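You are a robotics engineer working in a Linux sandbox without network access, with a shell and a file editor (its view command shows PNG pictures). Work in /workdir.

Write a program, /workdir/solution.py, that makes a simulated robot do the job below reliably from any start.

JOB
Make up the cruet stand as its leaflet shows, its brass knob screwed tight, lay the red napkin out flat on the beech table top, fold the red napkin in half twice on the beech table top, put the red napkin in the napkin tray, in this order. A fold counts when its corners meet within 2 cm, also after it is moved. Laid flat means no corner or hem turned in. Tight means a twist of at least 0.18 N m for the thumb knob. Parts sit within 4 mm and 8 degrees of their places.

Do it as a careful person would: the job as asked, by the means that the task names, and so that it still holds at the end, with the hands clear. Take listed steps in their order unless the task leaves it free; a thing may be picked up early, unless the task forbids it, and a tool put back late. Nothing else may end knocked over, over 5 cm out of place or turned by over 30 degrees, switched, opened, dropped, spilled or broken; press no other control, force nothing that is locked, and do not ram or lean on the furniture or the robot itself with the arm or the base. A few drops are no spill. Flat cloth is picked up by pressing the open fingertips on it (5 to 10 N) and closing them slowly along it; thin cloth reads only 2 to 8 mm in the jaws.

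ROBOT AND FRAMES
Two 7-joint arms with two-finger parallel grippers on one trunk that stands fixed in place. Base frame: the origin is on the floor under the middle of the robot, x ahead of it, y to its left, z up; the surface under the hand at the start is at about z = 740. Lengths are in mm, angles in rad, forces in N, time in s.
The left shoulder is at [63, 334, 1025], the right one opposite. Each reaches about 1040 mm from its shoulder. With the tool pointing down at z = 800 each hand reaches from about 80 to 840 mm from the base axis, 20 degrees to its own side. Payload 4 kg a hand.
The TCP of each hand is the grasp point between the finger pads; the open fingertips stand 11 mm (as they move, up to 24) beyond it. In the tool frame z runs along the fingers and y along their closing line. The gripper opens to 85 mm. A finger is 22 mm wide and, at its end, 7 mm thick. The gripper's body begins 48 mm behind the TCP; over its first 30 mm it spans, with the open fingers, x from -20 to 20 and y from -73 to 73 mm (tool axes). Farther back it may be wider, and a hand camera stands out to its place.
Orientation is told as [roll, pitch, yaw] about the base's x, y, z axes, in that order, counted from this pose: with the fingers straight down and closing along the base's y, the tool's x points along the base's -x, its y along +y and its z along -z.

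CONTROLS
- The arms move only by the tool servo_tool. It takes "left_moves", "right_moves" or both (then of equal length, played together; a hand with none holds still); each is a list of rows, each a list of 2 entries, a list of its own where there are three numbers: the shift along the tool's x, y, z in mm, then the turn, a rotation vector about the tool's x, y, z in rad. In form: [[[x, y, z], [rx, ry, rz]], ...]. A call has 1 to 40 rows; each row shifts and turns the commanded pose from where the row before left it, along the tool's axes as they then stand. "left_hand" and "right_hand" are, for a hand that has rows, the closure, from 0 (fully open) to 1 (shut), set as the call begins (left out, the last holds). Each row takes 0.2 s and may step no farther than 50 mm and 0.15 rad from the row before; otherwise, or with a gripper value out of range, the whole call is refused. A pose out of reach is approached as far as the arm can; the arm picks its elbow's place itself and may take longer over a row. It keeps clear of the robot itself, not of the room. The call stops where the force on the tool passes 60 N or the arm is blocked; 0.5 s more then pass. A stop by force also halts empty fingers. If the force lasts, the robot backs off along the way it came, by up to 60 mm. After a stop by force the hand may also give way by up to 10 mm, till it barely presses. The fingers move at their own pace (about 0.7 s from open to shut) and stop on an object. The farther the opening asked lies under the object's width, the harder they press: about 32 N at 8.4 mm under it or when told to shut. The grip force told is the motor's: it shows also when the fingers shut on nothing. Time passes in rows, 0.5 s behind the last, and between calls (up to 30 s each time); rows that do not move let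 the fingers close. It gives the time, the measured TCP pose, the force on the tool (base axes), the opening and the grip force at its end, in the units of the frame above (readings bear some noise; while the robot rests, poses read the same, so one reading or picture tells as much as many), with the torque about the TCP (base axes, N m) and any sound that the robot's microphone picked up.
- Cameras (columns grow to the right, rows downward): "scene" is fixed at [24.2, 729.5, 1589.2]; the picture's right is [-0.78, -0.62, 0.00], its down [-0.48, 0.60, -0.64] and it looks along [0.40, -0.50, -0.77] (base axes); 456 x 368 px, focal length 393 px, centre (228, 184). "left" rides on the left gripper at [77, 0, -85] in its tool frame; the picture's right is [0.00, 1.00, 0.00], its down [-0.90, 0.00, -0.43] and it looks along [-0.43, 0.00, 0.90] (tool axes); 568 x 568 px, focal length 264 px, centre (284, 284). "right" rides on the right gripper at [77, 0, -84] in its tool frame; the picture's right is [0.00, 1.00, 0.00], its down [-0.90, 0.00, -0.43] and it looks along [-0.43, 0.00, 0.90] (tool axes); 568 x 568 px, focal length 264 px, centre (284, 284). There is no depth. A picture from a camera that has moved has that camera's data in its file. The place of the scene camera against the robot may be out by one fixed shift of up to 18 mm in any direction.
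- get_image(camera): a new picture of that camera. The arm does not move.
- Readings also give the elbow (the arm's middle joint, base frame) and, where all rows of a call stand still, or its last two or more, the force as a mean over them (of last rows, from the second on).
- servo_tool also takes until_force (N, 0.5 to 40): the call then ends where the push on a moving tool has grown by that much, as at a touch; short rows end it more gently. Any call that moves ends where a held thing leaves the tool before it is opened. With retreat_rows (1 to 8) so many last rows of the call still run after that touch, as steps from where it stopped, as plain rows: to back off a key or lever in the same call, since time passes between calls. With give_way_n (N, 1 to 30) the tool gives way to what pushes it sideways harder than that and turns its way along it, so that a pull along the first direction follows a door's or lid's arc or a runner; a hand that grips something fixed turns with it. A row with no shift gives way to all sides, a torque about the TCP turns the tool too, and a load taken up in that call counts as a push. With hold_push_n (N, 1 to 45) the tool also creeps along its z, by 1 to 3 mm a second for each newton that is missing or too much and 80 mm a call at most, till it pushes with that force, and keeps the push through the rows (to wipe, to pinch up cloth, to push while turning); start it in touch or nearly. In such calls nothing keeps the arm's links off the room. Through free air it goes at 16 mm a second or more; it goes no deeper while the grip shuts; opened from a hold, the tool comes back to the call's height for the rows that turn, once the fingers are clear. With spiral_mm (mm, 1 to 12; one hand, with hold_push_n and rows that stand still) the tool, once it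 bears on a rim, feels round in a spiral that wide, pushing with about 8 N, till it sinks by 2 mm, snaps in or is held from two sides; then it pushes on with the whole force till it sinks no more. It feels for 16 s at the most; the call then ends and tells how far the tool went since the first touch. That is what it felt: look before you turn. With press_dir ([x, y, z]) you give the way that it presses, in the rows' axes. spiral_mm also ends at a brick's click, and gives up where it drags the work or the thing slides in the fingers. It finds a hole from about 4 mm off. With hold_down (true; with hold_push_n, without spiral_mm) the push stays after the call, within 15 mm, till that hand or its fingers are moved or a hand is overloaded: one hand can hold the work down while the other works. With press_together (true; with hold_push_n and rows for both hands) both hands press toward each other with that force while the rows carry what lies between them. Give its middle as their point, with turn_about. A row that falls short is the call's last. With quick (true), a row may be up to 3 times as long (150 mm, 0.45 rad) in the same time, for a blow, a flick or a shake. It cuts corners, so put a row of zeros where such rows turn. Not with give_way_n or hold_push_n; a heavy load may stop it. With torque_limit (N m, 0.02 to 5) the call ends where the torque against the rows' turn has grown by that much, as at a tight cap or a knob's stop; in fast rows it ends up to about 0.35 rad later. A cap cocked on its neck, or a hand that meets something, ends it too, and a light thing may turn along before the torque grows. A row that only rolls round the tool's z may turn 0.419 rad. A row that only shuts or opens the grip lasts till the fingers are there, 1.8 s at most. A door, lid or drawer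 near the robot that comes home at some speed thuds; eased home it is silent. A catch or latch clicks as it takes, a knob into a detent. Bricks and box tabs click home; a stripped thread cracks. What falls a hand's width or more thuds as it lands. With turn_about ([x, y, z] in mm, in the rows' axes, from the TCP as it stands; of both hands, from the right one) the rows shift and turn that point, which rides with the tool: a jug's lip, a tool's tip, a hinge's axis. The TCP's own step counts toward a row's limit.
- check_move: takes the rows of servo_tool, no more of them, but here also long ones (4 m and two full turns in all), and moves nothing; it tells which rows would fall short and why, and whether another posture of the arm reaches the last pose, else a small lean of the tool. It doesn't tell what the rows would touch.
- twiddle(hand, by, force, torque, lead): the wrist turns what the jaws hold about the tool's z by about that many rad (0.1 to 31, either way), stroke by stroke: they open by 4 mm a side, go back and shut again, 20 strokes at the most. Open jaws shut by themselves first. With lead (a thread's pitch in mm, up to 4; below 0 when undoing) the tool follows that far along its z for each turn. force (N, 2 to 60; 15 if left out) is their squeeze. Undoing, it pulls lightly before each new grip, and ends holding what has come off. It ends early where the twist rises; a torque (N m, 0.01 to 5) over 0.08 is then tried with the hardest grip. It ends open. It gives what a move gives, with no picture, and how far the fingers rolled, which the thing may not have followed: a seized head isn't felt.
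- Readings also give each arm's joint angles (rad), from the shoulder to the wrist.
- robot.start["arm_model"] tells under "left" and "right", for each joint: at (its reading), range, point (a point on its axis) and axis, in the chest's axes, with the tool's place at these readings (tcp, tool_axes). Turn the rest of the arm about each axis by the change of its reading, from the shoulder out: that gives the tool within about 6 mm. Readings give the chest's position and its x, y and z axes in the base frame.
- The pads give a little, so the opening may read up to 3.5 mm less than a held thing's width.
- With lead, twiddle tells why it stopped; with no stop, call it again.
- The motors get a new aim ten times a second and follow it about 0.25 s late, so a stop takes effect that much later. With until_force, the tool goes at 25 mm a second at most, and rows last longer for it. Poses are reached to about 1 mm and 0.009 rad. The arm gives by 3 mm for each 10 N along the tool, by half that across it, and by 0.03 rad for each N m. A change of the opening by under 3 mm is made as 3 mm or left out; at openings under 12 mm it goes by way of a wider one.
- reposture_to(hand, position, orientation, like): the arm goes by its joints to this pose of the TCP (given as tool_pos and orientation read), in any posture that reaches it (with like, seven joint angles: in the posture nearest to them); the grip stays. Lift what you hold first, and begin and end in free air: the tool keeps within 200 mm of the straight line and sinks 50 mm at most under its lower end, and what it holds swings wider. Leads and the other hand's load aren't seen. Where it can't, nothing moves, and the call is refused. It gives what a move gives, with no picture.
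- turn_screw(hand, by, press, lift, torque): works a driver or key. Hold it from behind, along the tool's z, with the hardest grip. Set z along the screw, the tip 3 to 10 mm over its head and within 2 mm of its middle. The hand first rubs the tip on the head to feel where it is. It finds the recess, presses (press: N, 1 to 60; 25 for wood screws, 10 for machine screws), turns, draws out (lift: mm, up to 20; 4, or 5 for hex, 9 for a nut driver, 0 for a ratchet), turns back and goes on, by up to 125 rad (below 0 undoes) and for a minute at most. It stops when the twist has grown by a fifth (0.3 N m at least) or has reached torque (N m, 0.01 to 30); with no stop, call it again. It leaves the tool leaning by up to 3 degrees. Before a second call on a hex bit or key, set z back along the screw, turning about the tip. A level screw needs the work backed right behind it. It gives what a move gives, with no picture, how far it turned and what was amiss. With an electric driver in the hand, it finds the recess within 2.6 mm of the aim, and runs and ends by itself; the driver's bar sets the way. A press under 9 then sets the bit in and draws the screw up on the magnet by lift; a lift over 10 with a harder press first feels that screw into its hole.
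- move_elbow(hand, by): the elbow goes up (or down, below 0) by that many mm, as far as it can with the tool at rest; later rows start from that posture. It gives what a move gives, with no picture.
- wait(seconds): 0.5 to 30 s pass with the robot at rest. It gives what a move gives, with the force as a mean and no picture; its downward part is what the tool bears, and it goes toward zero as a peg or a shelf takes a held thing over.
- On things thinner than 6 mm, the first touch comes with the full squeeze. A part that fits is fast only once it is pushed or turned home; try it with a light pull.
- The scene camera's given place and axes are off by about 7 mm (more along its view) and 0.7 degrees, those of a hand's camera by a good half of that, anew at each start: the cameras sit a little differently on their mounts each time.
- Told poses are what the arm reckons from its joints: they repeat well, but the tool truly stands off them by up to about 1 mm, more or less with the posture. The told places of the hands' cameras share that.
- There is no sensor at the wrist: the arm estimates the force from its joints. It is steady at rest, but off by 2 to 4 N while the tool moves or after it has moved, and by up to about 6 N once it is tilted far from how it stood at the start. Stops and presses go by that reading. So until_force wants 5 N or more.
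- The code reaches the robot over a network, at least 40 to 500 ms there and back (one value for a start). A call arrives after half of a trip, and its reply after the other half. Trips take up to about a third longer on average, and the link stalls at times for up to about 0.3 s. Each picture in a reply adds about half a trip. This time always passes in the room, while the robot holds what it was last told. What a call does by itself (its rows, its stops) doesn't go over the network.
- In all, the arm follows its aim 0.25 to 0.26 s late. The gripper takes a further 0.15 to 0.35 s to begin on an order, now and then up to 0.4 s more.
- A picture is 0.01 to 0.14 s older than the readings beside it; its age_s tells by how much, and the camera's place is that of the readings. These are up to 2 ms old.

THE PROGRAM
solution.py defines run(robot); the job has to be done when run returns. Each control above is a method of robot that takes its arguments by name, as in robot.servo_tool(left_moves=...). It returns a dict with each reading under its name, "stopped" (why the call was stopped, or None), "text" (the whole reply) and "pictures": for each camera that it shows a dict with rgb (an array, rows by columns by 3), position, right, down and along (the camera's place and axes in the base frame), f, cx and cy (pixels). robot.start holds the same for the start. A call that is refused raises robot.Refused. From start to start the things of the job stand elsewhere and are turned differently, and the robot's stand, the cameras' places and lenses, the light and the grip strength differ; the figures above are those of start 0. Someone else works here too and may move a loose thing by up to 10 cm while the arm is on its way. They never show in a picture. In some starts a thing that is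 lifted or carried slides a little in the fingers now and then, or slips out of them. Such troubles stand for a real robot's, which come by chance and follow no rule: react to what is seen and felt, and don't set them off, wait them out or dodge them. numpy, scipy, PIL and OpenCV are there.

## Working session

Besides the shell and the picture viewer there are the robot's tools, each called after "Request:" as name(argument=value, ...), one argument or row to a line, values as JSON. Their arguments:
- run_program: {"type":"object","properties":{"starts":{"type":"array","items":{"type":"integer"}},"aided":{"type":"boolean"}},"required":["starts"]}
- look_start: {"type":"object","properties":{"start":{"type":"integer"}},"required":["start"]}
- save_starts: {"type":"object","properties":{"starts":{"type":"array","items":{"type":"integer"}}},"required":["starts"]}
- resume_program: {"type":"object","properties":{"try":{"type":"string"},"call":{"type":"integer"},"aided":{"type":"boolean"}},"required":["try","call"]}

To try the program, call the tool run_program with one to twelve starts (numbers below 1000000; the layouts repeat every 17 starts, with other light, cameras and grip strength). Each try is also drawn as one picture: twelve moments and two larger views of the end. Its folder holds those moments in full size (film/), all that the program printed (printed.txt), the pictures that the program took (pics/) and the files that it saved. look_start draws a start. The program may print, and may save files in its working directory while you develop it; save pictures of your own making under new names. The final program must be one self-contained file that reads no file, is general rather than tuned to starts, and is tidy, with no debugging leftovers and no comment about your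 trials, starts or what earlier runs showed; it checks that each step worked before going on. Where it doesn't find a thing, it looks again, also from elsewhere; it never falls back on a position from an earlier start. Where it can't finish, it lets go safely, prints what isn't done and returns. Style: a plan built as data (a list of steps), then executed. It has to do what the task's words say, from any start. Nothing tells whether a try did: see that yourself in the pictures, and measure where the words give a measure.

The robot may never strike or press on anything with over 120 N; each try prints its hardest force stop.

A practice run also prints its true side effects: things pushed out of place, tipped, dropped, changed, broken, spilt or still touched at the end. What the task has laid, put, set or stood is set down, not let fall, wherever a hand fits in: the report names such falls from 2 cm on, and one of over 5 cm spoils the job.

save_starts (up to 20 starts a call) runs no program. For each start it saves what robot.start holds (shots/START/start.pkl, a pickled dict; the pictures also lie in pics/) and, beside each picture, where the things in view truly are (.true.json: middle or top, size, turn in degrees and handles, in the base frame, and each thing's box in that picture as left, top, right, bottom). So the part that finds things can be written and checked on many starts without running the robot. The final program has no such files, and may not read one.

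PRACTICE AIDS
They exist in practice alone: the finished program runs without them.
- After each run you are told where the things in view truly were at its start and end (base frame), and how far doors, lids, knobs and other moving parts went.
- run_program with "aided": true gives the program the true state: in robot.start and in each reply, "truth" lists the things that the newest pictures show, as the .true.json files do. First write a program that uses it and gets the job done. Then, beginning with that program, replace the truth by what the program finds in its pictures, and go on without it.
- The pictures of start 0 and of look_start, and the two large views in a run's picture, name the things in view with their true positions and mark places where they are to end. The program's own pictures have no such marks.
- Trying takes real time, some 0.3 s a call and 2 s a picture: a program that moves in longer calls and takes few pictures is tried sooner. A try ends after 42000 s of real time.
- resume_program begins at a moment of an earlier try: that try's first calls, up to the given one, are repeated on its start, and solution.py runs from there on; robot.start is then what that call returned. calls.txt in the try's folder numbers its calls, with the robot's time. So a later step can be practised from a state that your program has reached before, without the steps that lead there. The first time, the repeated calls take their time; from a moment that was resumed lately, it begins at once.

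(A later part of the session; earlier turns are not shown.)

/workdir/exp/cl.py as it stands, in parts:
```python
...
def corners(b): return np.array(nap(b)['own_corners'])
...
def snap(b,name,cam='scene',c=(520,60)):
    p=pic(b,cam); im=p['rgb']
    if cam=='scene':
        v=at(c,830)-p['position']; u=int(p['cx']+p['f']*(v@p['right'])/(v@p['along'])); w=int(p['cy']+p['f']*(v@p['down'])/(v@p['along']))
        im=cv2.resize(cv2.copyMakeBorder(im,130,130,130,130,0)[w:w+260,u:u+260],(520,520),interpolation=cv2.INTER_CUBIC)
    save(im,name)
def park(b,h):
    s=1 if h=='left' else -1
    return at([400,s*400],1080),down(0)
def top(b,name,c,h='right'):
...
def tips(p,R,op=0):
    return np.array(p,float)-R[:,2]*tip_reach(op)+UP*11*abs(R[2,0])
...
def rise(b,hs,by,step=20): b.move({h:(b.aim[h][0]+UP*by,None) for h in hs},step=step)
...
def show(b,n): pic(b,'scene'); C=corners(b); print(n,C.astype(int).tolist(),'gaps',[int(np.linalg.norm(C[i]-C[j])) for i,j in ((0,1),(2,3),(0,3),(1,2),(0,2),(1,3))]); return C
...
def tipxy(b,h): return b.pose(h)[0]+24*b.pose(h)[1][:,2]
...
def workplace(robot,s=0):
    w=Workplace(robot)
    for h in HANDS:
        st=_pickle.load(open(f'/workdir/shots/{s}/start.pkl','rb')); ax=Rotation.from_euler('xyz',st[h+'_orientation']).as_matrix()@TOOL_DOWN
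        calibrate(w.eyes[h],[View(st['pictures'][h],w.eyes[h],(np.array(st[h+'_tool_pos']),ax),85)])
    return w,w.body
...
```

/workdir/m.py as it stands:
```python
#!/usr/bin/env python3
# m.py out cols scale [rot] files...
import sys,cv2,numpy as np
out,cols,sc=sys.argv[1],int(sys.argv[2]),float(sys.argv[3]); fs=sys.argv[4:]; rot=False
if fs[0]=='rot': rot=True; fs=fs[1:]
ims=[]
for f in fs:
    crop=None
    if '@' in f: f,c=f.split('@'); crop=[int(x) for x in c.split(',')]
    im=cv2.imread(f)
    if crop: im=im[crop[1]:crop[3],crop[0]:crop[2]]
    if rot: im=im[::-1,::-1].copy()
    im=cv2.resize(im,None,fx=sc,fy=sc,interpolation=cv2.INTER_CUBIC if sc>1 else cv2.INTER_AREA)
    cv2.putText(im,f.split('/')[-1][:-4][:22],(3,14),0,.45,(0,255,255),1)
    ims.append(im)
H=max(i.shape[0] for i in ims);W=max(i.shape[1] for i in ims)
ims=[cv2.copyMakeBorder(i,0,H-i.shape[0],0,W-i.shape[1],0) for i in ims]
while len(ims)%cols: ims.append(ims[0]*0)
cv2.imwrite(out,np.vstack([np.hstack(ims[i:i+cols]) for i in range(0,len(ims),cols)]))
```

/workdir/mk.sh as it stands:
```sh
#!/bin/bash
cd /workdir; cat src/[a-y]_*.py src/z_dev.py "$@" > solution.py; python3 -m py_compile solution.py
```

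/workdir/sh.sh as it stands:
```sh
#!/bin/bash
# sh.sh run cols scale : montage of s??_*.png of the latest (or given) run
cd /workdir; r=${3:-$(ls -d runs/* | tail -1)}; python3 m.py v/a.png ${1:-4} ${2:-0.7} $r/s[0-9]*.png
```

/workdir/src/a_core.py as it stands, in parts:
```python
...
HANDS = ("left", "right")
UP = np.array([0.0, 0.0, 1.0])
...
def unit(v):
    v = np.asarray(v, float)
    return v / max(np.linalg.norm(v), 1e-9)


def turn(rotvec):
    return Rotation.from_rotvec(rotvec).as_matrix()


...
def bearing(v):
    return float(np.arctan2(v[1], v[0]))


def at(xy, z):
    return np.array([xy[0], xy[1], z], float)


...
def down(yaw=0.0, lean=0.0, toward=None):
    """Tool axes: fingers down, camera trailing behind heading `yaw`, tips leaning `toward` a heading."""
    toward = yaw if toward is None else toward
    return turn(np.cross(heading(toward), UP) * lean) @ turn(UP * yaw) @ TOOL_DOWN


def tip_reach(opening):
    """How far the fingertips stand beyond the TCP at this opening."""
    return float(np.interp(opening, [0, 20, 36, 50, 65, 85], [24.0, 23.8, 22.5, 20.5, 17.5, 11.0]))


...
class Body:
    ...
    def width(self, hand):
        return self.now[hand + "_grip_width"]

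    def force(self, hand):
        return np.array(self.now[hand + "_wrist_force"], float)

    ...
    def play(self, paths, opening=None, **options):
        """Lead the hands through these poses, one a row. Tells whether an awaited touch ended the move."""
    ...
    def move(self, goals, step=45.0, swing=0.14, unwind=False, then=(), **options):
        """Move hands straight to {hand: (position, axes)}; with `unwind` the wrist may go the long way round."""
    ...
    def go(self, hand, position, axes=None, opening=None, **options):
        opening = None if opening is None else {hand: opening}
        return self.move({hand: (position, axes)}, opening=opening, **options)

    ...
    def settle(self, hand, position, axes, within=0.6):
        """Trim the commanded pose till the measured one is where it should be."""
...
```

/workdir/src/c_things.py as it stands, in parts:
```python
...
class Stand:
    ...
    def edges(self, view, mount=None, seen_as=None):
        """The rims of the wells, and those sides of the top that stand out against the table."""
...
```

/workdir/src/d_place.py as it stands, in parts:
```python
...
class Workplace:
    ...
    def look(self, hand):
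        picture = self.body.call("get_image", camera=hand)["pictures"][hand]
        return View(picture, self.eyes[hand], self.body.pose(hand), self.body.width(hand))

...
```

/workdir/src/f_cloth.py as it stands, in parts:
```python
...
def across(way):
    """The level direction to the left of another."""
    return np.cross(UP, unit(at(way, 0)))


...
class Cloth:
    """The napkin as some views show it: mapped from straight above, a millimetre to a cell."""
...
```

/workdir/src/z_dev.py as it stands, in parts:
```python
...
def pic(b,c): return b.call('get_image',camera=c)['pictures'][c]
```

```bash
cd /workdir && cat src/b_vision.py
```

```text
# ---------------------------------------------------------------- cameras

TABLE = 740.0
ENDLESS = 9.0

# Bounds on log brightness, log red/green and log green/blue, each counted from the beech top's.
TINTS = {
    "beech": ((-0.9, 0.6), (-0.07, 0.075), (-0.10, 0.11)),
    "blue": ((-1.0, 0.3), (-0.50, -0.25), (-0.65, -0.37)),
    "grey": ((-0.9, 0.1), (-0.23, -0.07), (-0.37, -0.15)),
    "white": ((-0.7, ENDLESS), (-0.22, -0.02), (-0.33, -0.09)),
    "steel": ((-0.7, ENDLESS), (-0.24, -0.04), (-0.36, -0.12)),
    "black": ((-ENDLESS, -0.5), (-0.35, 0.075), (-0.50, 0.12)),
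    "yellow": ((-1.7, ENDLESS), (-0.04, 0.40), (0.25, ENDLESS)),
    "green": ((-2.0, 0.2), (-ENDLESS, -0.12), (-0.08, 0.45)),
    "brown": ((-1.4, -0.2), (0.06, 0.30), (-0.08, 0.32)),
    "red": ((-ENDLESS, ENDLESS), (0.36, ENDLESS), (-0.50, -0.02)),
    "hole": ((-ENDLESS, -1.15), (-ENDLESS, ENDLESS), (-ENDLESS, ENDLESS)),
}
TINT_SOFTNESS = np.array([0.2, 0.03, 0.06])

# Edges of one open fingertip in the tool frame, each with its brighter side on the right.
FINGER_EDGES = (((11, 44.1, -26), (11, 44.1, 3)), ((11, 49.4, -6), (11, 49.4, -24)),
                ((7, 42.5, 9.2), (-7, 42.5, 9.2)), ((-10.5, 42.5, 1), (-10.5, 42.5, -16)))
MOUNT_SPREAD = np.array([4.0, 4.0, 7.0, 0.007, 0.007, 0.007])


def pick(image, pixels, outside=0.0):
    """Values of an image at (column, row) positions."""
    return ndimage.map_coordinates(image, [pixels[..., 1], pixels[..., 0]], order=1, cval=outside)


def mesh(xs, ys, z):
    return np.stack(np.broadcast_arrays(np.asarray(xs, float)[:, None], np.asarray(ys, float)[None], float(z)), -1)


def ring(count):
    angles = np.arange(count) * 2 * np.pi / count
    return np.stack([np.cos(angles), np.sin(angles), 0 * angles], 1)


def hand_boxes(opening):
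    """The gripper as boxes (lowest corner, highest corner) in the tool frame."""
    gap, tip = opening / 2, tip_reach(opening)
    finger = [((-11, gap, tip - 8), (11, gap + 7.5, tip)), ((-11, gap, tip - 30), (11, gap + 12, tip - 8)),
              ((-14, gap, tip - 48), (14, gap + 22, tip - 30))]
    mirrored = [((low[0], -high[1], low[2]), (high[0], -low[1], high[2])) for low, high in finger]
    wide = 62 + 0.13 * opening
    rest = [((-20, -wide + 14, -48), (20, -gap, tip - 48)), ((-20, gap, -48), (20, wide - 14, tip - 48)),
            ((-20, -wide, -78), (20, wide, -48)), ((-44, -wide, -110), (44, wide, -78)),
            ((-48, -48, -300), (48, 48, -110)), ((40, -26, -125), (100, 26, -70))]
    return np.array(finger + mirrored + rest, float)


def clearance(position, axes, opening, cloud):
    """The least distance between the gripper in this pose and a cloud of points."""
    boxes, local = hand_boxes(opening), (cloud - position) @ axes
    gaps = np.maximum(np.maximum(boxes[:, :1] - local, local - boxes[:, 1:]), 0)
    return float(np.linalg.norm(gaps, axis=2).min())


def droop(axes, opening):
    """How far the gripper's lowest corner hangs under the TCP."""
    return float(-(hand_boxes(opening) * axes[2]).min(1).sum(1).min())


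class Eye:
    """What has been learnt about a hand camera: how it sits on its mount and how it renders beech."""

    def __init__(self):
        self.mount = np.zeros(6)
        self.beech = None


class View:
    """One picture from a hand camera."""

    def __init__(self, picture, eye, tool, opening):
        self.eye, self.tool, self.opening = eye, tool, opening
        self.focal, self.middle = picture["f"], np.array([picture["cx"], picture["cy"]]) - 0.5
        axes = np.array([picture["right"], picture["down"], picture["along"]], float).T
        self.told = np.array(picture["position"], float), Rotation.from_matrix(axes).as_matrix()
        rgb = np.asarray(picture["rgb"], np.float32)
        self.light = np.log(rgb.mean(2) + 10)
        logs = np.log(cv2.GaussianBlur(rgb, (0, 0), 0.6) + 6)
        self.logs = np.dstack([logs.mean(2), logs[..., 0] - logs[..., 1], logs[..., 1] - logs[..., 2]])
        self.channels = np.array([self.light, 1.5 * self.logs[..., 1], self.logs[..., 2]])
        self.cache = {}

    def camera(self, mount=None):
        mount = self.eye.mount if mount is None else mount
        return self.told[0] + self.told[1] @ mount[:3], self.told[1] @ turn(mount[3:])

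    def project(self, points, mount=None):
        position, axes = self.camera(mount)
        local = (points - position) @ axes
        return local[..., :2] / np.maximum(local[..., 2:], 1.0) * self.focal + self.middle

    def from_tool(self, points):
        return self.tool[0] + np.asarray(points, float) @ self.tool[1].T

    def clear(self):
        """1 where the picture is not taken up by the gripper."""
        if "clear" not in self.cache:
            mask = self.cache["clear"] = np.ones(self.light.shape, np.float32)
            for low, high in hand_boxes(self.opening)[:-2]:
                corners = np.array(list(itertools.product(*zip(low - 1.5, high + 1.5))))
                corners[:, 0] = np.minimum(corners[:, 0], 30)
                pixels = np.clip(self.project(self.from_tool(corners)), -2000, 2000)
                cv2.fillConvexPoly(mask, cv2.convexHull(pixels.astype(np.int32)), 0)
            mask[int(0.8 * len(mask)):] = 0
        return self.cache["clear"]

    def colours(self):
        """Log brightness, red/green and green/blue, counted from the beech top's."""
        if "colours" not in self.cache:
            colours = self.cache["colours"] = self.logs - self.eye.beech
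            beech = (np.abs(colours) < [0.9, 0.04, 0.06]).all(2) & (self.clear() > 0)
            if beech.sum() > 5000:
                colours[..., 0] -= np.median(colours[beech, 0])
        return self.cache["colours"]

    def tint(self, name):
        """From -1 where a pixel surely lacks this tint to 1 where it has it; 0 behind the gripper."""
        if name not in self.cache:
            low, high = np.array(TINTS[name]).T
            margin = np.minimum(self.colours() - low, high - self.colours()) / TINT_SOFTNESS
            self.cache[name] = (np.clip(margin.min(2), -1, 1) * self.clear()).astype(np.float32)
        return self.cache[name]

    def tint_at(self, name, points):
        return pick(self.tint(name), self.project(points))

    def sees(self, points):
        return pick(self.clear(), self.project(points))

    def contour(self, points, tangents, mount=None, coloured=False):
        """An edge in the picture, for fit_edges."""
        image = self.channels if coloured else self.light
        return image, self.project(points, mount), self.project(points + 0.3 * tangents, mount)


def mean_tint(views, name, points):
    seen = sum(view.sees(points) for view in views)
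    return sum(view.tint_at(name, points) for view in views) / np.maximum(seen, 1.0)


def right_of(pixels, ahead):
    along = ahead - pixels
    along /= np.maximum(np.linalg.norm(along, axis=-1, keepdims=True), 1e-9)
    return np.stack([-along[..., 1], along[..., 0]], -1)


def find_edges(image, pixels, ahead, reach):
    """The steepest edge near each point of a contour: its place, the normal, and whether it is there at all.

    In a grey image only a rise to the right counts; in a stack of channels any change does."""
    normals, steps = right_of(pixels, ahead), np.arange(-reach - 1.5, reach + 1.6, 0.125)
    lines = pixels[:, None] + normals[:, None] * steps[:, None]

    def slope(channel):
        profile = sum(pick(channel, lines + side * normals[:, None, ::-1] * [1, -1], np.nan) for side in (-1, 0, 1))
        return np.nan_to_num(ndimage.gaussian_filter1d(profile / 3, 6, axis=1, order=1)[:, 12:-12] * 8)

    rise = slope(image) if image.ndim == 2 else np.linalg.norm([slope(channel) for channel in image], axis=0)
    return pixels + normals * steps[12:-12][rise.argmax(1), None], normals, rise.max(1) > 0.04


def fit_edges(contours, guess, spread, reaches):
    """Parameters that lay contours(parameters) on the pictures' edges, and how many of their points then fit."""
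    guess = best = np.array(guess, float)
    for reach in reaches:
        edges = [find_edges(*contour, reach) for contour in contours(best)]

        def gaps(trial):
            return np.concatenate([((contour[1] - place) * normal).sum(1)[found]
                                   for contour, (place, normal, found) in zip(contours(trial), edges)])

        def misses(trial):
            scale = max(reach / 5, 0.5)
            sizes = gaps(trial) / scale
            return np.r_[(trial - guess) / spread, scale * np.sign(sizes) * np.sqrt(np.log1p(sizes ** 2))]

        best = guess + spread * optimize.least_squares(lambda x: misses(guess + spread * x), (best - guess) / spread,
                                                       ftol=1e-5).x
    return best, int((np.abs(gaps(best)) < 0.8).sum())


def finger_contour(views):
    """The open fingertips as a function of the mount, in the median of these pictures."""
    image, view = np.median([view.light for view in views], 0), views[0]
    lines = [(np.array(a) * [1, side, 1], np.array(b) * [1, side, 1], side)
             for a, b in FINGER_EDGES for side in (1, -1)]
    points = view.from_tool(np.vstack([np.linspace(a, b, 12) for a, b, _ in lines]))
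    tangents = np.repeat([unit(b - a) * side for a, b, side in lines], 12, 0) @ view.tool[1].T
    return lambda mount: (image, *view.contour(points, tangents, mount)[1:])


def calibrate(eye, views):
    """Learn a camera's mount from its own fingertips, and its colour of beech, from views of the table."""
    contour = finger_contour(views)
    image = cv2.GaussianBlur(contour(np.zeros(6))[0], (0, 0), 1.2)

    def contrast(mount):
        _, pixels, ahead = contour(mount)
        across = 2 * right_of(pixels, ahead)
        return np.clip(pick(image, pixels + across) - pick(image, pixels - across), -0.4, 0.4).sum()

    sideways, forward = np.arange(-9, 9.1, 1.5), np.arange(-18, 18.1, 3.0)
    rough = max((np.r_[shift, 0, 0, 0] for shift in itertools.product(sideways, sideways, forward)), key=contrast)
    eye.mount, fitting = fit_edges(lambda mount: [contour(mount)], rough, MOUNT_SPREAD, (5, 3, 2))
    if fitting < 48:
        raise Failed("the camera does not show the fingertips clearly")
    samples = np.vstack([view.logs[20:300:4, 80:-80:4].reshape(-1, 3) for view in views])
    woody = samples[(samples[:, 1] > 0.04) & (samples[:, 1] < 0.3) & (samples[:, 2] > 0.06) & (samples[:, 2] < 0.5)]
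    eye.beech = np.median(woody, 0)
    eye.beech = np.median(woody[(np.abs(woody - eye.beech) < [0.5, 0.05, 0.08]).all(1)], 0)
```

```bash
cd /workdir
cat > exp/g1.py <<'E'
def scoop(b,h,edge,inward,R0,op=50,steps=(42,34,26,18),F=6,dh=1.5,out=4,tag=''):
    """outer pad starts `out` outside the edge; inner finger stays put"""
    inner=at(edge,741)+inward*(op-out)
    def pose(w,z):
        R=turn(np.cross(inward,UP)*dh/(max(w,14)+7))@R0
        return at(inner-inward*w/2,z)-R[:,2]*tip_reach(w),R
    b.go(h,*pose(op,860),opening=op,unwind=True)
    b.go(h,*pose(op,749),step=30); b.settle(h,*pose(op,749),1.0)
    off=b.aim[h][0]-b.pose(h)[0]
    b.play({h:[b.aim[h]]*6},hold_push_n=F)
    snap(b,tag+'on',h)
    for w in steps:
        b.aim[h]=b.pose(h); p,R=pose(w,741); p=at(p,b.aim[h][0][2])
        b.play({h:[(p,R)]*3},{h:w},hold_push_n=F)
        if w in (34,18): snap(b,tag+f'w{w}',h)
        print(w,np.round(tipxy(b,h),1),b.width(h),np.round(b.force(h),1))
    b.aim[h]=b.pose(h)
    b.play({h:[b.aim[h]]*3},{h:0},hold_push_n=F); b.aim[h]=b.pose(h)
    b.play({h:[b.aim[h]]},{h:0}); print('width',b.width(h)); snap(b,tag+'shut',h)
def run(robot):
    w,b=workplace(robot); c=(500,70); pic(b,'right'); C=corners(b); print(C.round(0).tolist())
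    m=at(C.mean(0),0); n=unit(at(C[2]+C[3]-C[0]-C[1],0)); e=across(n); print(n,e)
    if n[1]<0: n=-n
    if e[0]<0: e=-e
    ends=sorted(range(4),key=lambda i:C[i]@n)[:2]; print('right end',ends,[round(C[i]@n,1) for i in ends],[round(C[i]@e,1) for i in ends])
    edge=n*min(C[i]@n for i in ends)+e*(max(C[i]@e for i in ends)+13)
    scoop(b,'right',edge,n,down(bearing(e)))
    show(b,'shut'); rise(b,['right'],40); snap(b,'up40','right'); show(b,'up40')
    rise(b,['right'],60); snap(b,'up100','right'); show(b,'up100'); snap(b,'sc')
E
./mk.sh exp/cl.py exp/g1.py && grep -n "183\b" runs/029_start0/calls.txt | head -3
```

```text
75:75 183.2 s servo_tool
183:183 431.7 s get_image
```

Request:
resume_program(
  try="029_start0",
  call=183,
  aided=true,
)

```text
start 0: the program ran to its end; ended at 459 s after 23 calls; force stops 0; side effects: tt napkin is still touched; picture: runs/045_start0/film.png
truly, at the start (base frame, mm): cruet stand middle [625.0, 358.0, 803.0], turned -108.0 degrees; handle post middle [487.0, 543.0, 796.0], turned -90.0 degrees; salt shaker middle [344.0, 370.0, 778.0], turned -42.0 degrees; pepper shaker middle [376.0, 288.0, 778.0], turned 62.0 degrees; sesame oil cruet middle [481.0, 378.0, 784.0], turned -110.0 degrees; rice vinegar cruet middle [376.0, 443.0, 784.0], turned -11.0 degrees; thumb knob middle [441.0, 585.0, 751.0], turned -153.0 degrees; red napkin middle [765.0, -213.0, 770.0], its own corners [[749.0, -84.0, 759.0], [663.0, -251.0, 756.0], [801.0, -341.0, 757.0], [862.0, -172.0, 757.0]], 32% lying open; beech table top top [648.0, 100.0, 740.0], turned -90.0 degrees; napkin tray top [458.0, -220.0, 745.0], turned -90.0 degrees; napkin tray middle [458.0, -220.0, 754.0], turned -90.0 degrees; peg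 board middle [457.0, 543.0, 755.0], turned -90.0 degrees; leaflet middle [848.0, 332.0, 873.0], turned -89.0 degrees
truly, at the end (base frame, mm): cruet stand middle [625.0, 358.0, 803.0], turned -108.0 degrees; handle post middle [487.0, 543.0, 796.0], turned -90.0 degrees; salt shaker middle [344.0, 370.0, 778.0], turned -42.0 degrees; pepper shaker middle [376.0, 288.0, 778.0], turned 62.0 degrees; sesame oil cruet middle [481.0, 378.0, 784.0], turned -110.0 degrees; rice vinegar cruet middle [376.0, 443.0, 784.0], turned -11.0 degrees; thumb knob middle [441.0, 585.0, 751.0], turned -153.0 degrees; red napkin middle [526.0, 62.0, 767.0], its own corners [[466.0, 220.0, 743.0], [457.0, 213.0, 753.0], [454.0, -32.0, 840.0], [466.0, -31.0, 836.0]], 41% lying open; beech table top top [648.0, 100.0, 740.0], turned -90.0 degrees; napkin tray top [458.0, -220.0, 745.0], turned -90.0 degrees; napkin tray middle [458.0, -220.0, 754.0], turned -90.0 degrees; linen basket middle [764.0, -214.0, 758.0], turned -111.0 degrees; peg board middle [457.0, 543.0, 755.0], turned -90.0 degrees
[[472.0, 254.0, 743.0], [465.0, 247.0, 753.0], [455.0, -67.0, 741.0], [465.0, -64.0, 741.0]]
[-0.02688901 -0.99963843  0.        ] [ 0.99963843 -0.02688901  0.        ]
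right end [2, 3] [np.float64(-54.7), np.float64(-51.5)] [np.float64(456.6), np.float64(466.6)]
42 [479.2 -41.7 739.1] 39.9 [-0.6  0.4  4.4]
34 [479.5 -39.6 740.1] 33.3 [ 0.2 -1.9  6.4]
26 [479.1 -34.6 740.7] 25.7 [ 1.1 -1.1  6.5]
18 [478.7 -30.3 741.2] 15.8 [ 1.3 -0.9  6.9]
width 7.6
shut [[472, 254, 743], [464, 246, 753], [454, -34, 744], [466, -34, 740]] gaps [15, 12, 288, 280, 288, 280]
up40 [[472, 252, 743], [464, 244, 753], [454, -33, 780], [465, -31, 776]] gaps [15, 11, 285, 278, 287, 275]
up100 [[466, 220, 743], [457, 213, 753], [454, -33, 840], [466, -31, 836]] gaps [15, 12, 267, 260, 271, 257]
```

```bash
cd /workdir && python3 m.py v/a.png 4 1.3 $(for f in runs/045*/s0[1-6]*.png; do echo $f@140,220,430,470; done) runs/045*/s07*.png@115,135,405,385
```

```text
[ WARN:0@0.047] global loadsave.cpp:275 findDecoder imread_('runs/045*/s07*.png'): can't open/read file: check file path/integrity
Traceback (most recent call last):
  File "/workdir/m.py", line 11, in <module>
    if crop: im=im[crop[1]:crop[3],crop[0]:crop[2]]
                ~~^^^^^^^^^^^^^^^^^^^^^^^^^^^^^^^^^
TypeError: 'NoneType' object is not subscriptable
```

View /workdir/v/a.png

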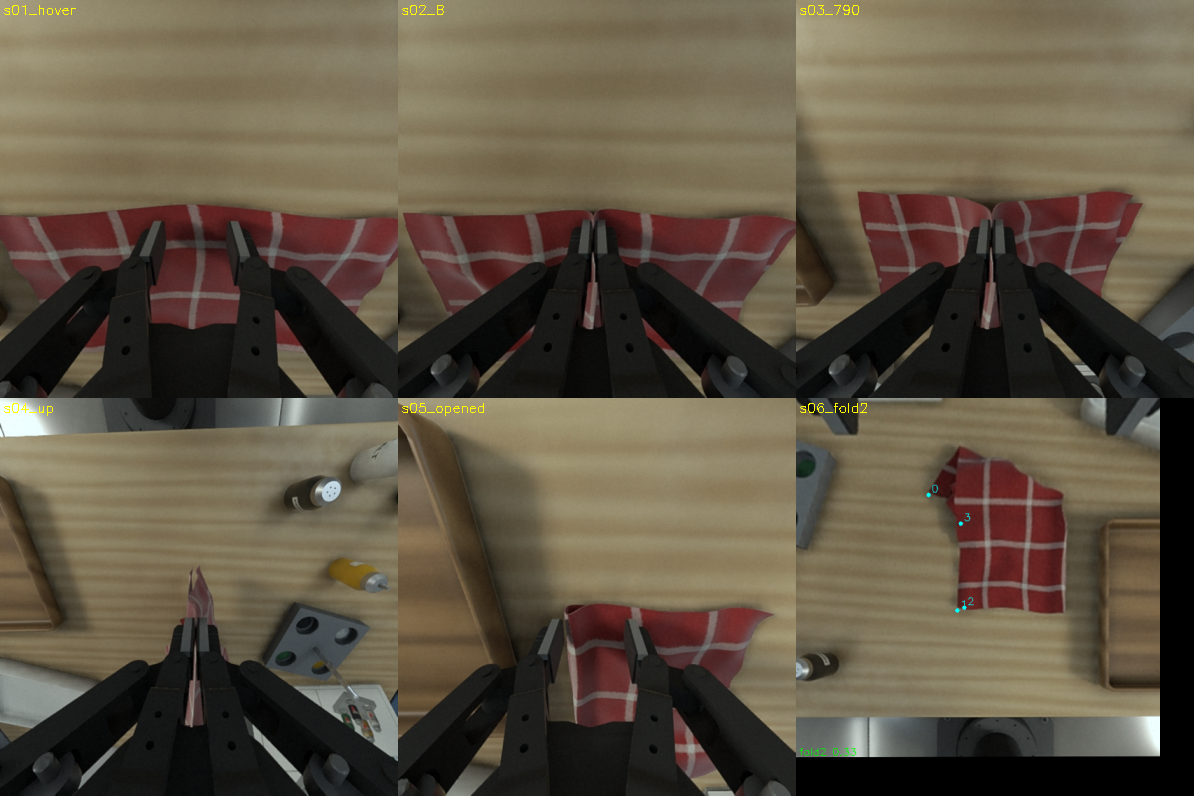

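```bash
cd /workdir && ls runs/045*/ | head -20; python3 m.py v/a.png 4 1.2 $(for f in runs/045*/s0[1-6]*.png; do echo $f@140,220,430,470; done) $(ls runs/045*/s07*.png)@115,135,405,385
```

```text
calls.txt
data.pkl
film
film.png
log.txt
pics
printed.txt
s01_on.png
s02_w34.png
s03_w18.png
s04_shut.png
s05_up40.png
s06_up100.png
s07_sc.png
solution.py
```

View /workdir/v/a.png

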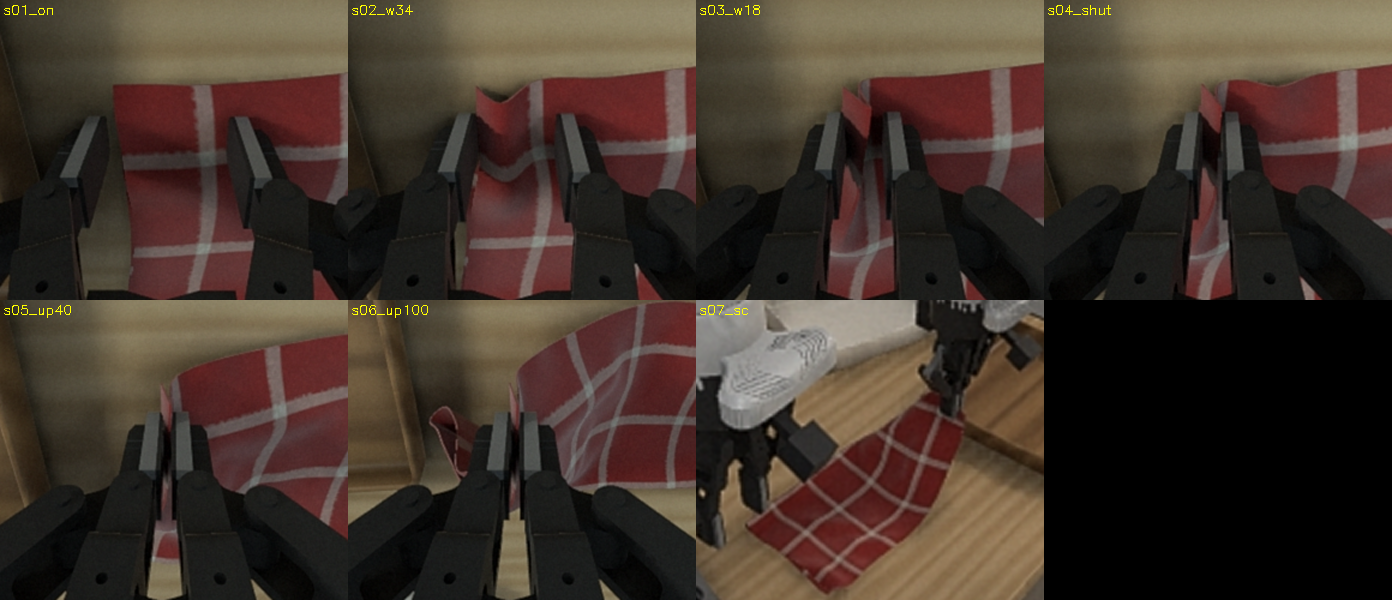

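```bash
cd /workdir
cat >> exp/cl.py <<'E'
def scoop(b,edges,inward,R0,op=50,steps=(42,34,26,18),F=6,dh=1.5,out=4,tag=None,z0=860):
    """outer pad starts `out` outside the edge; inner finger stays put"""
    def pose(h,w,z):
        R=turn(np.cross(inward,UP)*dh/(max(w,14)+7))@R0[h]
        return tips(at(edges[h]+inward*(op-out-w/2),z),R,w),R
    hs=list(edges)
    b.move({h:pose(h,op,z0) for h in hs},opening={h:op for h in hs},unwind=True)
    b.move({h:pose(h,op,749) for h in hs},step=30)
    for h in hs: b.settle(h,*pose(h,op,749),1.0)
    b.play({h:[b.aim[h]]*6 for h in hs},hold_push_n=F)
    if tag: snap(b,'on',tag)
    for w in steps:
        P={}
        for h in hs:
            b.aim[h]=b.pose(h); p,R=pose(h,w,741); P[h]=[(at(p,b.aim[h][0][2]),R)]*3
        b.play(P,{h:w for h in hs},hold_push_n=F)
    for h in hs: b.aim[h]=b.pose(h)
    b.play({h:[b.aim[h]]*3 for h in hs},{h:0 for h in hs},hold_push_n=F)
    for h in hs: b.aim[h]=b.pose(h)
    b.play({h:[b.aim[h]] for h in hs},{h:0 for h in hs}); print('scooped',[(h,b.width(h)) for h in hs])
    if tag: snap(b,'shut',tag)
def carry(b,T,R0,n,way,step=18):
    """way: (s along n, z, lean of the tips toward n)"""
    for s,z,lean in way:
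        G={}
        for h in T:
            R=turn(np.cross(n,UP)*lean)@R0[h]; G[h]=(at(T[h]+n*s,z)-24*R[:,2],R)
        b.move(G,step=step)
E
cat > exp/g1.py <<'E'
def run(robot):
    w,b=workplace(robot); c=(500,70); pic(b,'right'); C=corners(b)
    m=at(C.mean(0),0); n=unit(at(C[2]+C[3]-C[0]-C[1],0)); e=across(n)
    if n[1]<0: n=-n
    if e[0]<0: e=-e
    R={'right':down(bearing(e)),'left':down(bearing(-e))}
    b.go('right',at(m+e*70,1000),R['right'],opening=85,unwind=True); cl=Cloth([w.look('right')],m+e*80)
    mid=cl.middle; hem=cl.edge(mid-n*130,-e); spine=cl.edge(mid-n*130,e)
    E={'right':cl.edge(hem+e*14,-n),'left':cl.edge(spine-e*16,-n)}
    Far={h:cl.edge(E[h]+n*160,n) for h in E}; print(E,Far,C)
    b.go('right',at(E['right']+n*20,884),R['right'],opening=50)
    b.go('left',at(E['left']+n*20+e*40+[0,100,0],900),R['left'],unwind=True)
    scoop(b,E,n,R,tag='right'); show(b,'shut')
    T={h:tipxy(b,h) for h in E}; L=np.mean([(Far[h]-E[h])@n for h in E])-80; print('travel',L)
    r=L/2
    carry(b,T,R,n,[(r-r*np.cos(a),741+0.92*r*np.sin(a),-0.5*a/np.pi) for a in (0.4,0.9,1.4)]); snap(b,'top'); show(b,'top')
    carry(b,T,R,n,[(r-r*np.cos(a),741+0.92*r*np.sin(a),-0.5*a/np.pi) for a in (1.9,2.4,2.8)]+[(L,758,-0.5)]); snap(b,'down','right'); show(b,'down')
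    b.play({h:[b.aim[h]] for h in HANDS},{h:24 for h in HANDS}); snap(b,'opened','right'); show(b,'opened')
    carry(b,T,R,n,[(L+25,790,-0.5),(L+30,820,-0.3)]); snap(b,'off','right'); show(b,'off')
    C=top(b,'fold2',c); show(b,'fold2')
E
./mk.sh exp/cl.py exp/g1.py
```

```text
(no output)
```

Request:
resume_program(
  try="029_start0",
  call=183,
  aided=true,
)

```text
start 0: the program crashed; ended at 474 s after 27 calls; force stops 0; side effects: tt napkin is still touched; picture: runs/046_start0/film.png
truly, at the start (base frame, mm): cruet stand middle [625.0, 358.0, 803.0], turned -108.0 degrees; handle post middle [487.0, 543.0, 796.0], turned -90.0 degrees; salt shaker middle [344.0, 370.0, 778.0], turned -42.0 degrees; pepper shaker middle [376.0, 288.0, 778.0], turned 62.0 degrees; sesame oil cruet middle [481.0, 378.0, 784.0], turned -110.0 degrees; rice vinegar cruet middle [376.0, 443.0, 784.0], turned -11.0 degrees; thumb knob middle [441.0, 585.0, 751.0], turned -153.0 degrees; red napkin middle [765.0, -213.0, 770.0], its own corners [[749.0, -84.0, 759.0], [663.0, -251.0, 756.0], [801.0, -341.0, 757.0], [862.0, -172.0, 757.0]], 32% lying open; beech table top top [648.0, 100.0, 740.0], turned -90.0 degrees; napkin tray top [458.0, -220.0, 745.0], turned -90.0 degrees; napkin tray middle [458.0, -220.0, 754.0], turned -90.0 degrees; peg board middle [457.0, 543.0, 755.0], turned -90.0 degrees; leaflet middle [848.0, 332.0, 873.0], turned -89.0 degrees
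truly, at the end (base frame, mm): cruet stand middle [625.0, 358.0, 803.0], turned -108.0 degrees; handle post middle [487.0, 543.0, 796.0], turned -90.0 degrees; salt shaker middle [344.0, 370.0, 778.0], turned -42.0 degrees; pepper shaker middle [376.0, 288.0, 778.0], turned 62.0 degrees; sesame oil cruet middle [481.0, 378.0, 784.0], turned -110.0 degrees; rice vinegar cruet middle [376.0, 443.0, 784.0], turned -11.0 degrees; thumb knob middle [441.0, 585.0, 751.0], turned -153.0 degrees; red napkin middle [543.0, 154.0, 771.0], its own corners [[468.0, 238.0, 744.0], [457.0, 225.0, 751.0], [468.0, 161.0, 856.0], [475.0, 150.0, 830.0]], 24% lying open; beech table top top [648.0, 100.0, 740.0], turned -90.0 degrees; napkin tray top [458.0, -220.0, 745.0], turned -90.0 degrees; leaflet middle [848.0, 332.0, 873.0], turned -89.0 degrees; napkin tray middle [458.0, -220.0, 754.0], turned -90.0 degrees; peg board middle [457.0, 543.0, 755.0], turned -90.0 degrees; linen basket middle [764.0, -214.0, 758.0], turned -111.0 degrees
{'right': array([470.54557373, -69.57778306, 741.        ]), 'left': array([593.96058574, -74.39803322, 741.        ])} {'right': array([479.28450142, 255.30470515, 741.        ]), 'left': array([602.47095685, 241.98752837, 741.        ])} [[472. 254. 743.]
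 [465. 247. 753.]
 [455. -67. 741.]
 [465. -64. 741.]]
scooped [('right', 3.3), ('left', 3.6)]
shut [[475, 249, 743], [463, 238, 751], [463, -35, 777], [469, -34, 748]] gaps [18, 29, 283, 274, 286, 272]
travel 240.75
top [[468, 238, 744], [457, 225, 751], [466, 73, 878], [472, 66, 851]] gaps [18, 28, 202, 198, 212, 188]
Traceback (most recent call last):
  File "solution.py", line 1658, in run
    carry(b,T,R,n,[(r-r*np.cos(a),741+0.92*r*np.sin(a),-0.5*a/np.pi) for a in (1.9,2.4,2.8)]+[(L,758,-0.5)]); snap(b,'down','right'); show(b,'down')
    ~~~~~^^^^^^^^^^^^^^^^^^^^^^^^^^^^^^^^^^^^^^^^^^^^^^^^^^^^^^^^^^^^^^^^^^^^^^^^^^^^^^^^^^^^^^^^^^^^^^^^^^^
  File "solution.py", line 1641, in carry
    b.move(G,step=step)
    ~~~~~~^^^^^^^^^^^^^
  File "solution.py", line 232, in move
    return self.play({h: glide(self.aim[h], g, count, spins[h]) for h, g in goals.items()}, **options)
           ~~~~~~~~~^^^^^^^^^^^^^^^^^^^^^^^^^^^^^^^^^^^^^^^^^^^^^^^^^^^^^^^^^^^^^^^^^^^^^^^^^^^^^^^^^^
  File "solution.py", line 1590, in _play2
    try: return _play(self,*a,**k)
                ~~~~~^^^^^^^^^^^^^
  File "solution.py", line 190, in play
    raise OutOfReach(f"the {hand} hand cannot reach {np.round(aim_p)}")
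<run_path>.OutOfReach: the right hand cannot reach [478. 185. 838.]
```

```bash
cd /workdir && ./sh.sh 4 0.65
```

```text
(no output)
```

View /workdir/v/a.png

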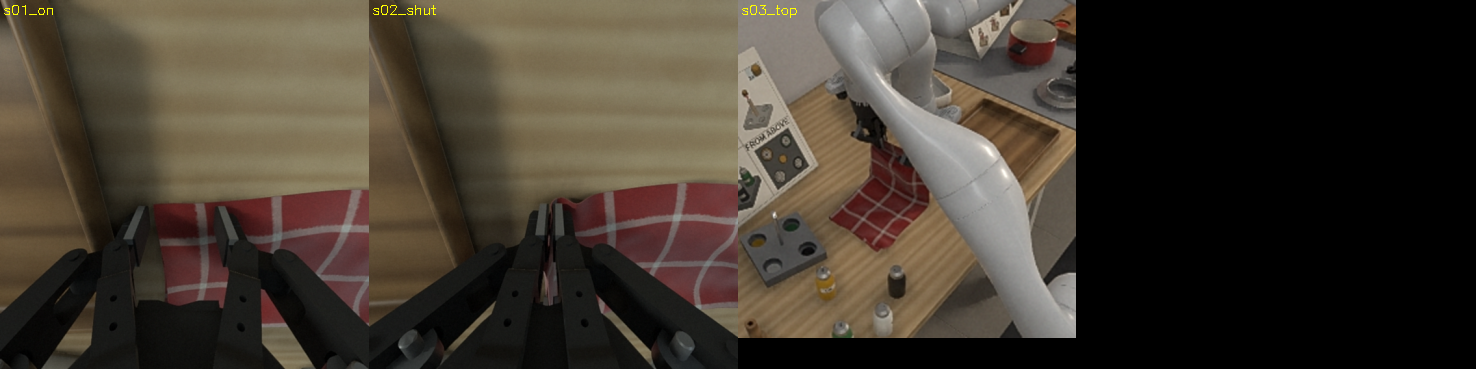

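```bash
cd /workdir && python3 - <<'E'
s=open('exp/g1.py').read()
i=s.index("    carry(b,T,R,n,[(r-r*np.cos(a)")
s=s[:i]+'''    carry(b,T,R,n,[(20,765,0),(r,741+0.88*r,0)]); show(b,'top')
    carry(b,T,R,n,[(L-15,775,0),(L,756,0)]); snap(b,'down','right'); show(b,'down')
    b.play({h:[b.aim[h]] for h in HANDS},{h:24 for h in HANDS}); snap(b,'opened','right'); show(b,'opened')
    carry(b,T,R,n,[(L+10,800,0),(L+10,830,0)]); snap(b,'off','right'); show(b,'off')
    C=top(b,'fold2',c); show(b,'fold2')
'''
open('exp/g1.py','w').write(s)
E
./mk.sh exp/cl.py exp/g1.py
```

```text
(no output)
```

Request:
resume_program(
  try="029_start0",
  call=183,
  aided=true,
)

```text
start 0: the program crashed; ended at 479 s after 35 calls; force stops 0; side effects: none; picture: runs/047_start0/film.png
truly, at the start (base frame, mm): cruet stand middle [625.0, 358.0, 803.0], turned -108.0 degrees; handle post middle [487.0, 543.0, 796.0], turned -90.0 degrees; salt shaker middle [344.0, 370.0, 778.0], turned -42.0 degrees; pepper shaker middle [376.0, 288.0, 778.0], turned 62.0 degrees; sesame oil cruet middle [481.0, 378.0, 784.0], turned -110.0 degrees; rice vinegar cruet middle [376.0, 443.0, 784.0], turned -11.0 degrees; thumb knob middle [441.0, 585.0, 751.0], turned -153.0 degrees; red napkin middle [765.0, -213.0, 770.0], its own corners [[749.0, -84.0, 759.0], [663.0, -251.0, 756.0], [801.0, -341.0, 757.0], [862.0, -172.0, 757.0]], 32% lying open; beech table top top [648.0, 100.0, 740.0], turned -90.0 degrees; napkin tray top [458.0, -220.0, 745.0], turned -90.0 degrees; napkin tray middle [458.0, -220.0, 754.0], turned -90.0 degrees; peg board middle [457.0, 543.0, 755.0], turned -90.0 degrees; leaflet middle [848.0, 332.0, 873.0], turned -89.0 degrees
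truly, at the end (base frame, mm): cruet stand middle [625.0, 358.0, 803.0], turned -108.0 degrees; handle post middle [487.0, 543.0, 796.0], turned -90.0 degrees; salt shaker middle [344.0, 370.0, 778.0], turned -42.0 degrees; pepper shaker middle [376.0, 288.0, 778.0], turned 62.0 degrees; sesame oil cruet middle [481.0, 378.0, 784.0], turned -110.0 degrees; rice vinegar cruet middle [376.0, 443.0, 784.0], turned -11.0 degrees; thumb knob middle [441.0, 585.0, 751.0], turned -153.0 degrees; red napkin middle [543.0, 158.0, 746.0], its own corners [[469.0, 253.0, 743.0], [460.0, 246.0, 753.0], [470.0, 229.0, 748.0], [582.0, 90.0, 756.0]], 28% lying open; beech table top top [648.0, 100.0, 740.0], turned -90.0 degrees; napkin tray top [458.0, -220.0, 745.0], turned -90.0 degrees; leaflet middle [848.0, 332.0, 873.0], turned -89.0 degrees; peg board middle [457.0, 543.0, 755.0], turned -90.0 degrees
{'right': array([470.54434326, -69.3197056 , 741.        ]), 'left': array([593.94591076, -74.63977497, 741.        ])} {'right': array([479.24293744, 254.06332497, 741.        ]), 'left': array([602.44283738, 241.24596741, 741.        ])} [[472. 254. 743.]
 [465. 247. 753.]
 [455. -67. 741.]
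 [465. -64. 741.]]
scooped [('right', 10.6), ('left', 9.2)]
shut [[470, 251, 743], [462, 243, 752], [459, -28, 748], [475, -29, 740]] gaps [14, 17, 280, 271, 279, 272]
travel 239.74999999999994
top [[470, 252, 743], [462, 244, 753], [463, 93, 852], [575, 50, 741]] gaps [15, 163, 227, 180, 192, 224]
down [[469, 253, 743], [460, 246, 752], [466, 212, 762], [581, 94, 756]] gaps [14, 164, 194, 35, 45, 194]
opened [[469, 253, 743], [461, 246, 753], [469, 216, 765], [582, 90, 756]] gaps [14, 169, 198, 33, 43, 197]
off [[469, 253, 743], [460, 246, 753], [470, 229, 748], [582, 90, 756]] gaps [15, 178, 198, 20, 24, 198]
Traceback (most recent call last):
  File "solution.py", line 1661, in run
    C=top(b,'fold2',c); show(b,'fold2')
  File "solution.py", line 1530, in top
    b.move({o:park(b,o)},unwind=True); b.go(h,p,b.leaning(h,p,down(0)),opening=85,unwind=True)
    ~~~~~~^^^^^^^^^^^^^^^^^^^^^^^^^^^
  File "solution.py", line 232, in move
    return self.play({h: glide(self.aim[h], g, count, spins[h]) for h, g in goals.items()}, **options)
           ~~~~~~~~~^^^^^^^^^^^^^^^^^^^^^^^^^^^^^^^^^^^^^^^^^^^^^^^^^^^^^^^^^^^^^^^^^^^^^^^^^^^^^^^^^^
  File "solution.py", line 1590, in _play2
    try: return _play(self,*a,**k)
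                ~~~~~^^^^^^^^^^^^^
  File "solution.py", line 190, in play
    raise OutOfReach(f"the {hand} hand cannot reach {np.round(aim_p)}")
<run_path>.OutOfReach: the left hand cannot reach [ 400.  400. 1080.]
```

```bash
cd /workdir && cat > cr.sh <<'E'
#!/bin/bash
# cr.sh cols scale [run]: montage, hand pictures cropped round the fingers
cd /workdir; r=${3:-$(ls -d runs/* | tail -1)}
python3 - "$r" ${1:-4} ${2:-1.0} <<'P'
import sys,glob,cv2,numpy as np,os
r,cols,sc=sys.argv[1],int(sys.argv[2]),float(sys.argv[3]); T=[]
for f in sorted(glob.glob(r+'/s[0-9]*.png')):
    im=cv2.imread(f)
    if im.shape[0]==568: im=im[170:470,134:434]
    im=cv2.resize(im,(int(300*sc),)*2,interpolation=cv2.INTER_AREA if im.shape[0]>300*sc else cv2.INTER_CUBIC)
    cv2.putText(im,os.path.basename(f)[1:-4],(3,14),0,.45,(0,255,255),1); T.append(im)
while len(T)%cols: T.append(T[0]*0)
cv2.imwrite('v/a.png',np.vstack([np.hstack(T[i:i+cols]) for i in range(0,len(T),cols)]))
P
E
chmod +x cr.sh; ./cr.sh 3 1.2
```

```text
(no output)
```

View /workdir/v/a.png

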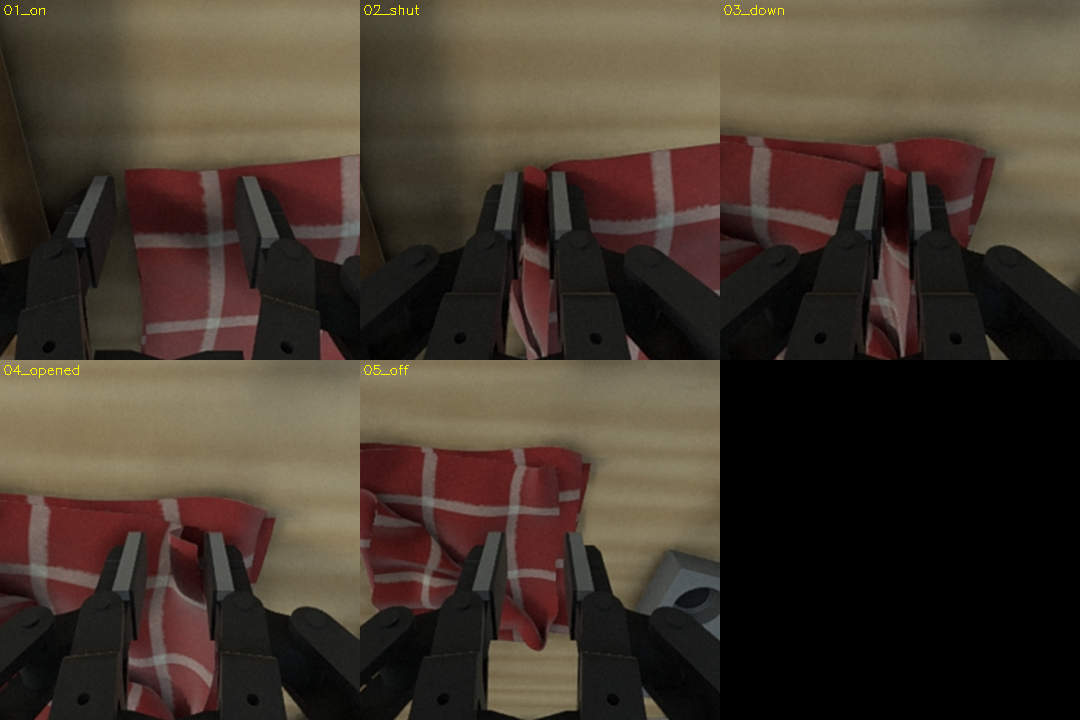

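```bash
cd /workdir
python3 - <<'E'
s=open('exp/cl.py').read()
s=s.replace("    b.move({o:park(b,o)},unwind=True); b.go","    if b.aim[o][0][2]<1000: b.go(o,at([min(b.aim[o][0][0],520),b.aim[o][0][1]+(150 if o=='left' else -150)],1000))\n    b.move({o:(park(b,o)[0],b.aim[o][1])}); b.go")
open('exp/cl.py','w').write(s)
E
cat > exp/g2.py <<'E'
def under(point,n,R0,lean,op):
    """pose with the lower pad's tip edge at point (z = height of the finger's lowest edge)"""
    R=turn(np.cross(n,UP)*lean)@R0; s=-np.sign(R[2,1])
    return point+UP*7*np.sin(lean)-R@np.array([0,s*op/2,tip_reach(op)]),R
def run(robot):
    w,b=workplace(robot); c=(500,70); pic(b,'right'); C=corners(b)
    m=at(C.mean(0),0); n=unit(at(C[2]+C[3]-C[0]-C[1],0)); e=across(n)
    if n[1]<0: n=-n
    if e[0]<0: e=-e
    R={'right':down(bearing(e)),'left':down(bearing(-e))}
    b.go('right',at(m+e*70,1000),R['right'],opening=85,unwind=True); cl=Cloth([w.look('right')],m+e*80)
    mid=cl.middle; hem=cl.edge(mid-n*130,-e); spine=cl.edge(mid-n*130,e)
    E={'right':cl.edge(hem+e*14,-n),'left':cl.edge(spine-e*16,-n)}
    b.go('right',at(E['right']-n*150,950),R['right'],opening=50)
    b.go('left',at(E['left']+n*20+e*40+[0,100,0],900),R['left'],unwind=True)
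    scoop(b,{'left':E['left']},n,R,tag='left'); show(b,'shut')
    # draw the strip away from the tray is skipped: lean 0.7
    lean,op=0.7,50
    T=tipxy(b,'left'); b.go('left',b.aim['left'][0]+UP*90-e*20,step=20); show(b,'lifted')
    P=E['right']+e*35
    b.go('right',*under(at(P-n*25,800),n,R['right'],lean,op),opening=op); snap(b,'near','right'); snap(b,'near','left'); snap(b,'sc')
    b.go('right',*under(at(P-n*5,752),n,R['right'],lean,op),step=15,until_force=8); snap(b,'low','right')
    b.go('right',*under(at(P+n*26,743),n,R['right'],lean,op),step=10,until_force=8); snap(b,'in','right'); show(b,'in')
    print(b.pose('right')[0],under(at(P+n*26,743),n,R['right'],lean,op)[0])
E
./mk.sh exp/cl.py exp/g2.py
```

```text
(no output)
```

Request:
resume_program(
  try="029_start0",
  call=183,
  aided=true,
)

```text
start 0: the program ran to its end; ended at 473 s after 29 calls; force stops 0; side effects: tt tray is still touched; tt napkin is still touched; picture: runs/048_start0/film.png
truly, at the start (base frame, mm): cruet stand middle [625.0, 358.0, 803.0], turned -108.0 degrees; handle post middle [487.0, 543.0, 796.0], turned -90.0 degrees; salt shaker middle [344.0, 370.0, 778.0], turned -42.0 degrees; pepper shaker middle [376.0, 288.0, 778.0], turned 62.0 degrees; sesame oil cruet middle [481.0, 378.0, 784.0], turned -110.0 degrees; rice vinegar cruet middle [376.0, 443.0, 784.0], turned -11.0 degrees; thumb knob middle [441.0, 585.0, 751.0], turned -153.0 degrees; red napkin middle [765.0, -213.0, 770.0], its own corners [[749.0, -84.0, 759.0], [663.0, -251.0, 756.0], [801.0, -341.0, 757.0], [862.0, -172.0, 757.0]], 32% lying open; beech table top top [648.0, 100.0, 740.0], turned -90.0 degrees; napkin tray top [458.0, -220.0, 745.0], turned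 -90.0 degrees; napkin tray middle [458.0, -220.0, 754.0], turned -90.0 degrees; peg board middle [457.0, 543.0, 755.0], turned -90.0 degrees; leaflet middle [848.0, 332.0, 873.0], turned -89.0 degrees
truly, at the end (base frame, mm): cruet stand middle [625.0, 358.0, 803.0], turned -108.0 degrees; handle post middle [487.0, 543.0, 796.0], turned -90.0 degrees; salt shaker middle [344.0, 370.0, 778.0], turned -42.0 degrees; pepper shaker middle [376.0, 288.0, 778.0], turned 62.0 degrees; sesame oil cruet middle [481.0, 378.0, 784.0], turned -110.0 degrees; rice vinegar cruet middle [376.0, 443.0, 784.0], turned -11.0 degrees; thumb knob middle [441.0, 585.0, 751.0], turned -153.0 degrees; red napkin middle [544.0, 65.0, 767.0], its own corners [[478.0, 224.0, 744.0], [467.0, 211.0, 751.0], [542.0, -65.0, 799.0], [538.0, -74.0, 742.0]], 39% lying open; beech table top top [648.0, 100.0, 740.0], turned -90.0 degrees; napkin tray top [458.0, -220.0, 745.0], turned -90.0 degrees; napkin tray middle [458.0, -220.0, 754.0], turned -90.0 degrees; linen basket middle [764.0, -214.0, 758.0], turned -111.0 degrees
scooped [('left', 7.3)]
shut [[472, 251, 744], [461, 238, 751], [506, -75, 741], [486, -68, 741]] gaps [18, 21, 319, 316, 327, 307]
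lifted [[478, 224, 744], [467, 211, 751], [545, -69, 804], [544, -72, 743]] gaps [18, 61, 303, 295, 306, 293]
in [[478, 224, 744], [467, 211, 751], [542, -65, 799], [538, -74, 742]] gaps [18, 57, 303, 290, 301, 293]
[506.5 -45.2 783.3] [505.57620202 -38.67621101 779.29423083]
```

```bash
cd /workdir && ./cr.sh 4 1.2
```

```text
(no output)
```

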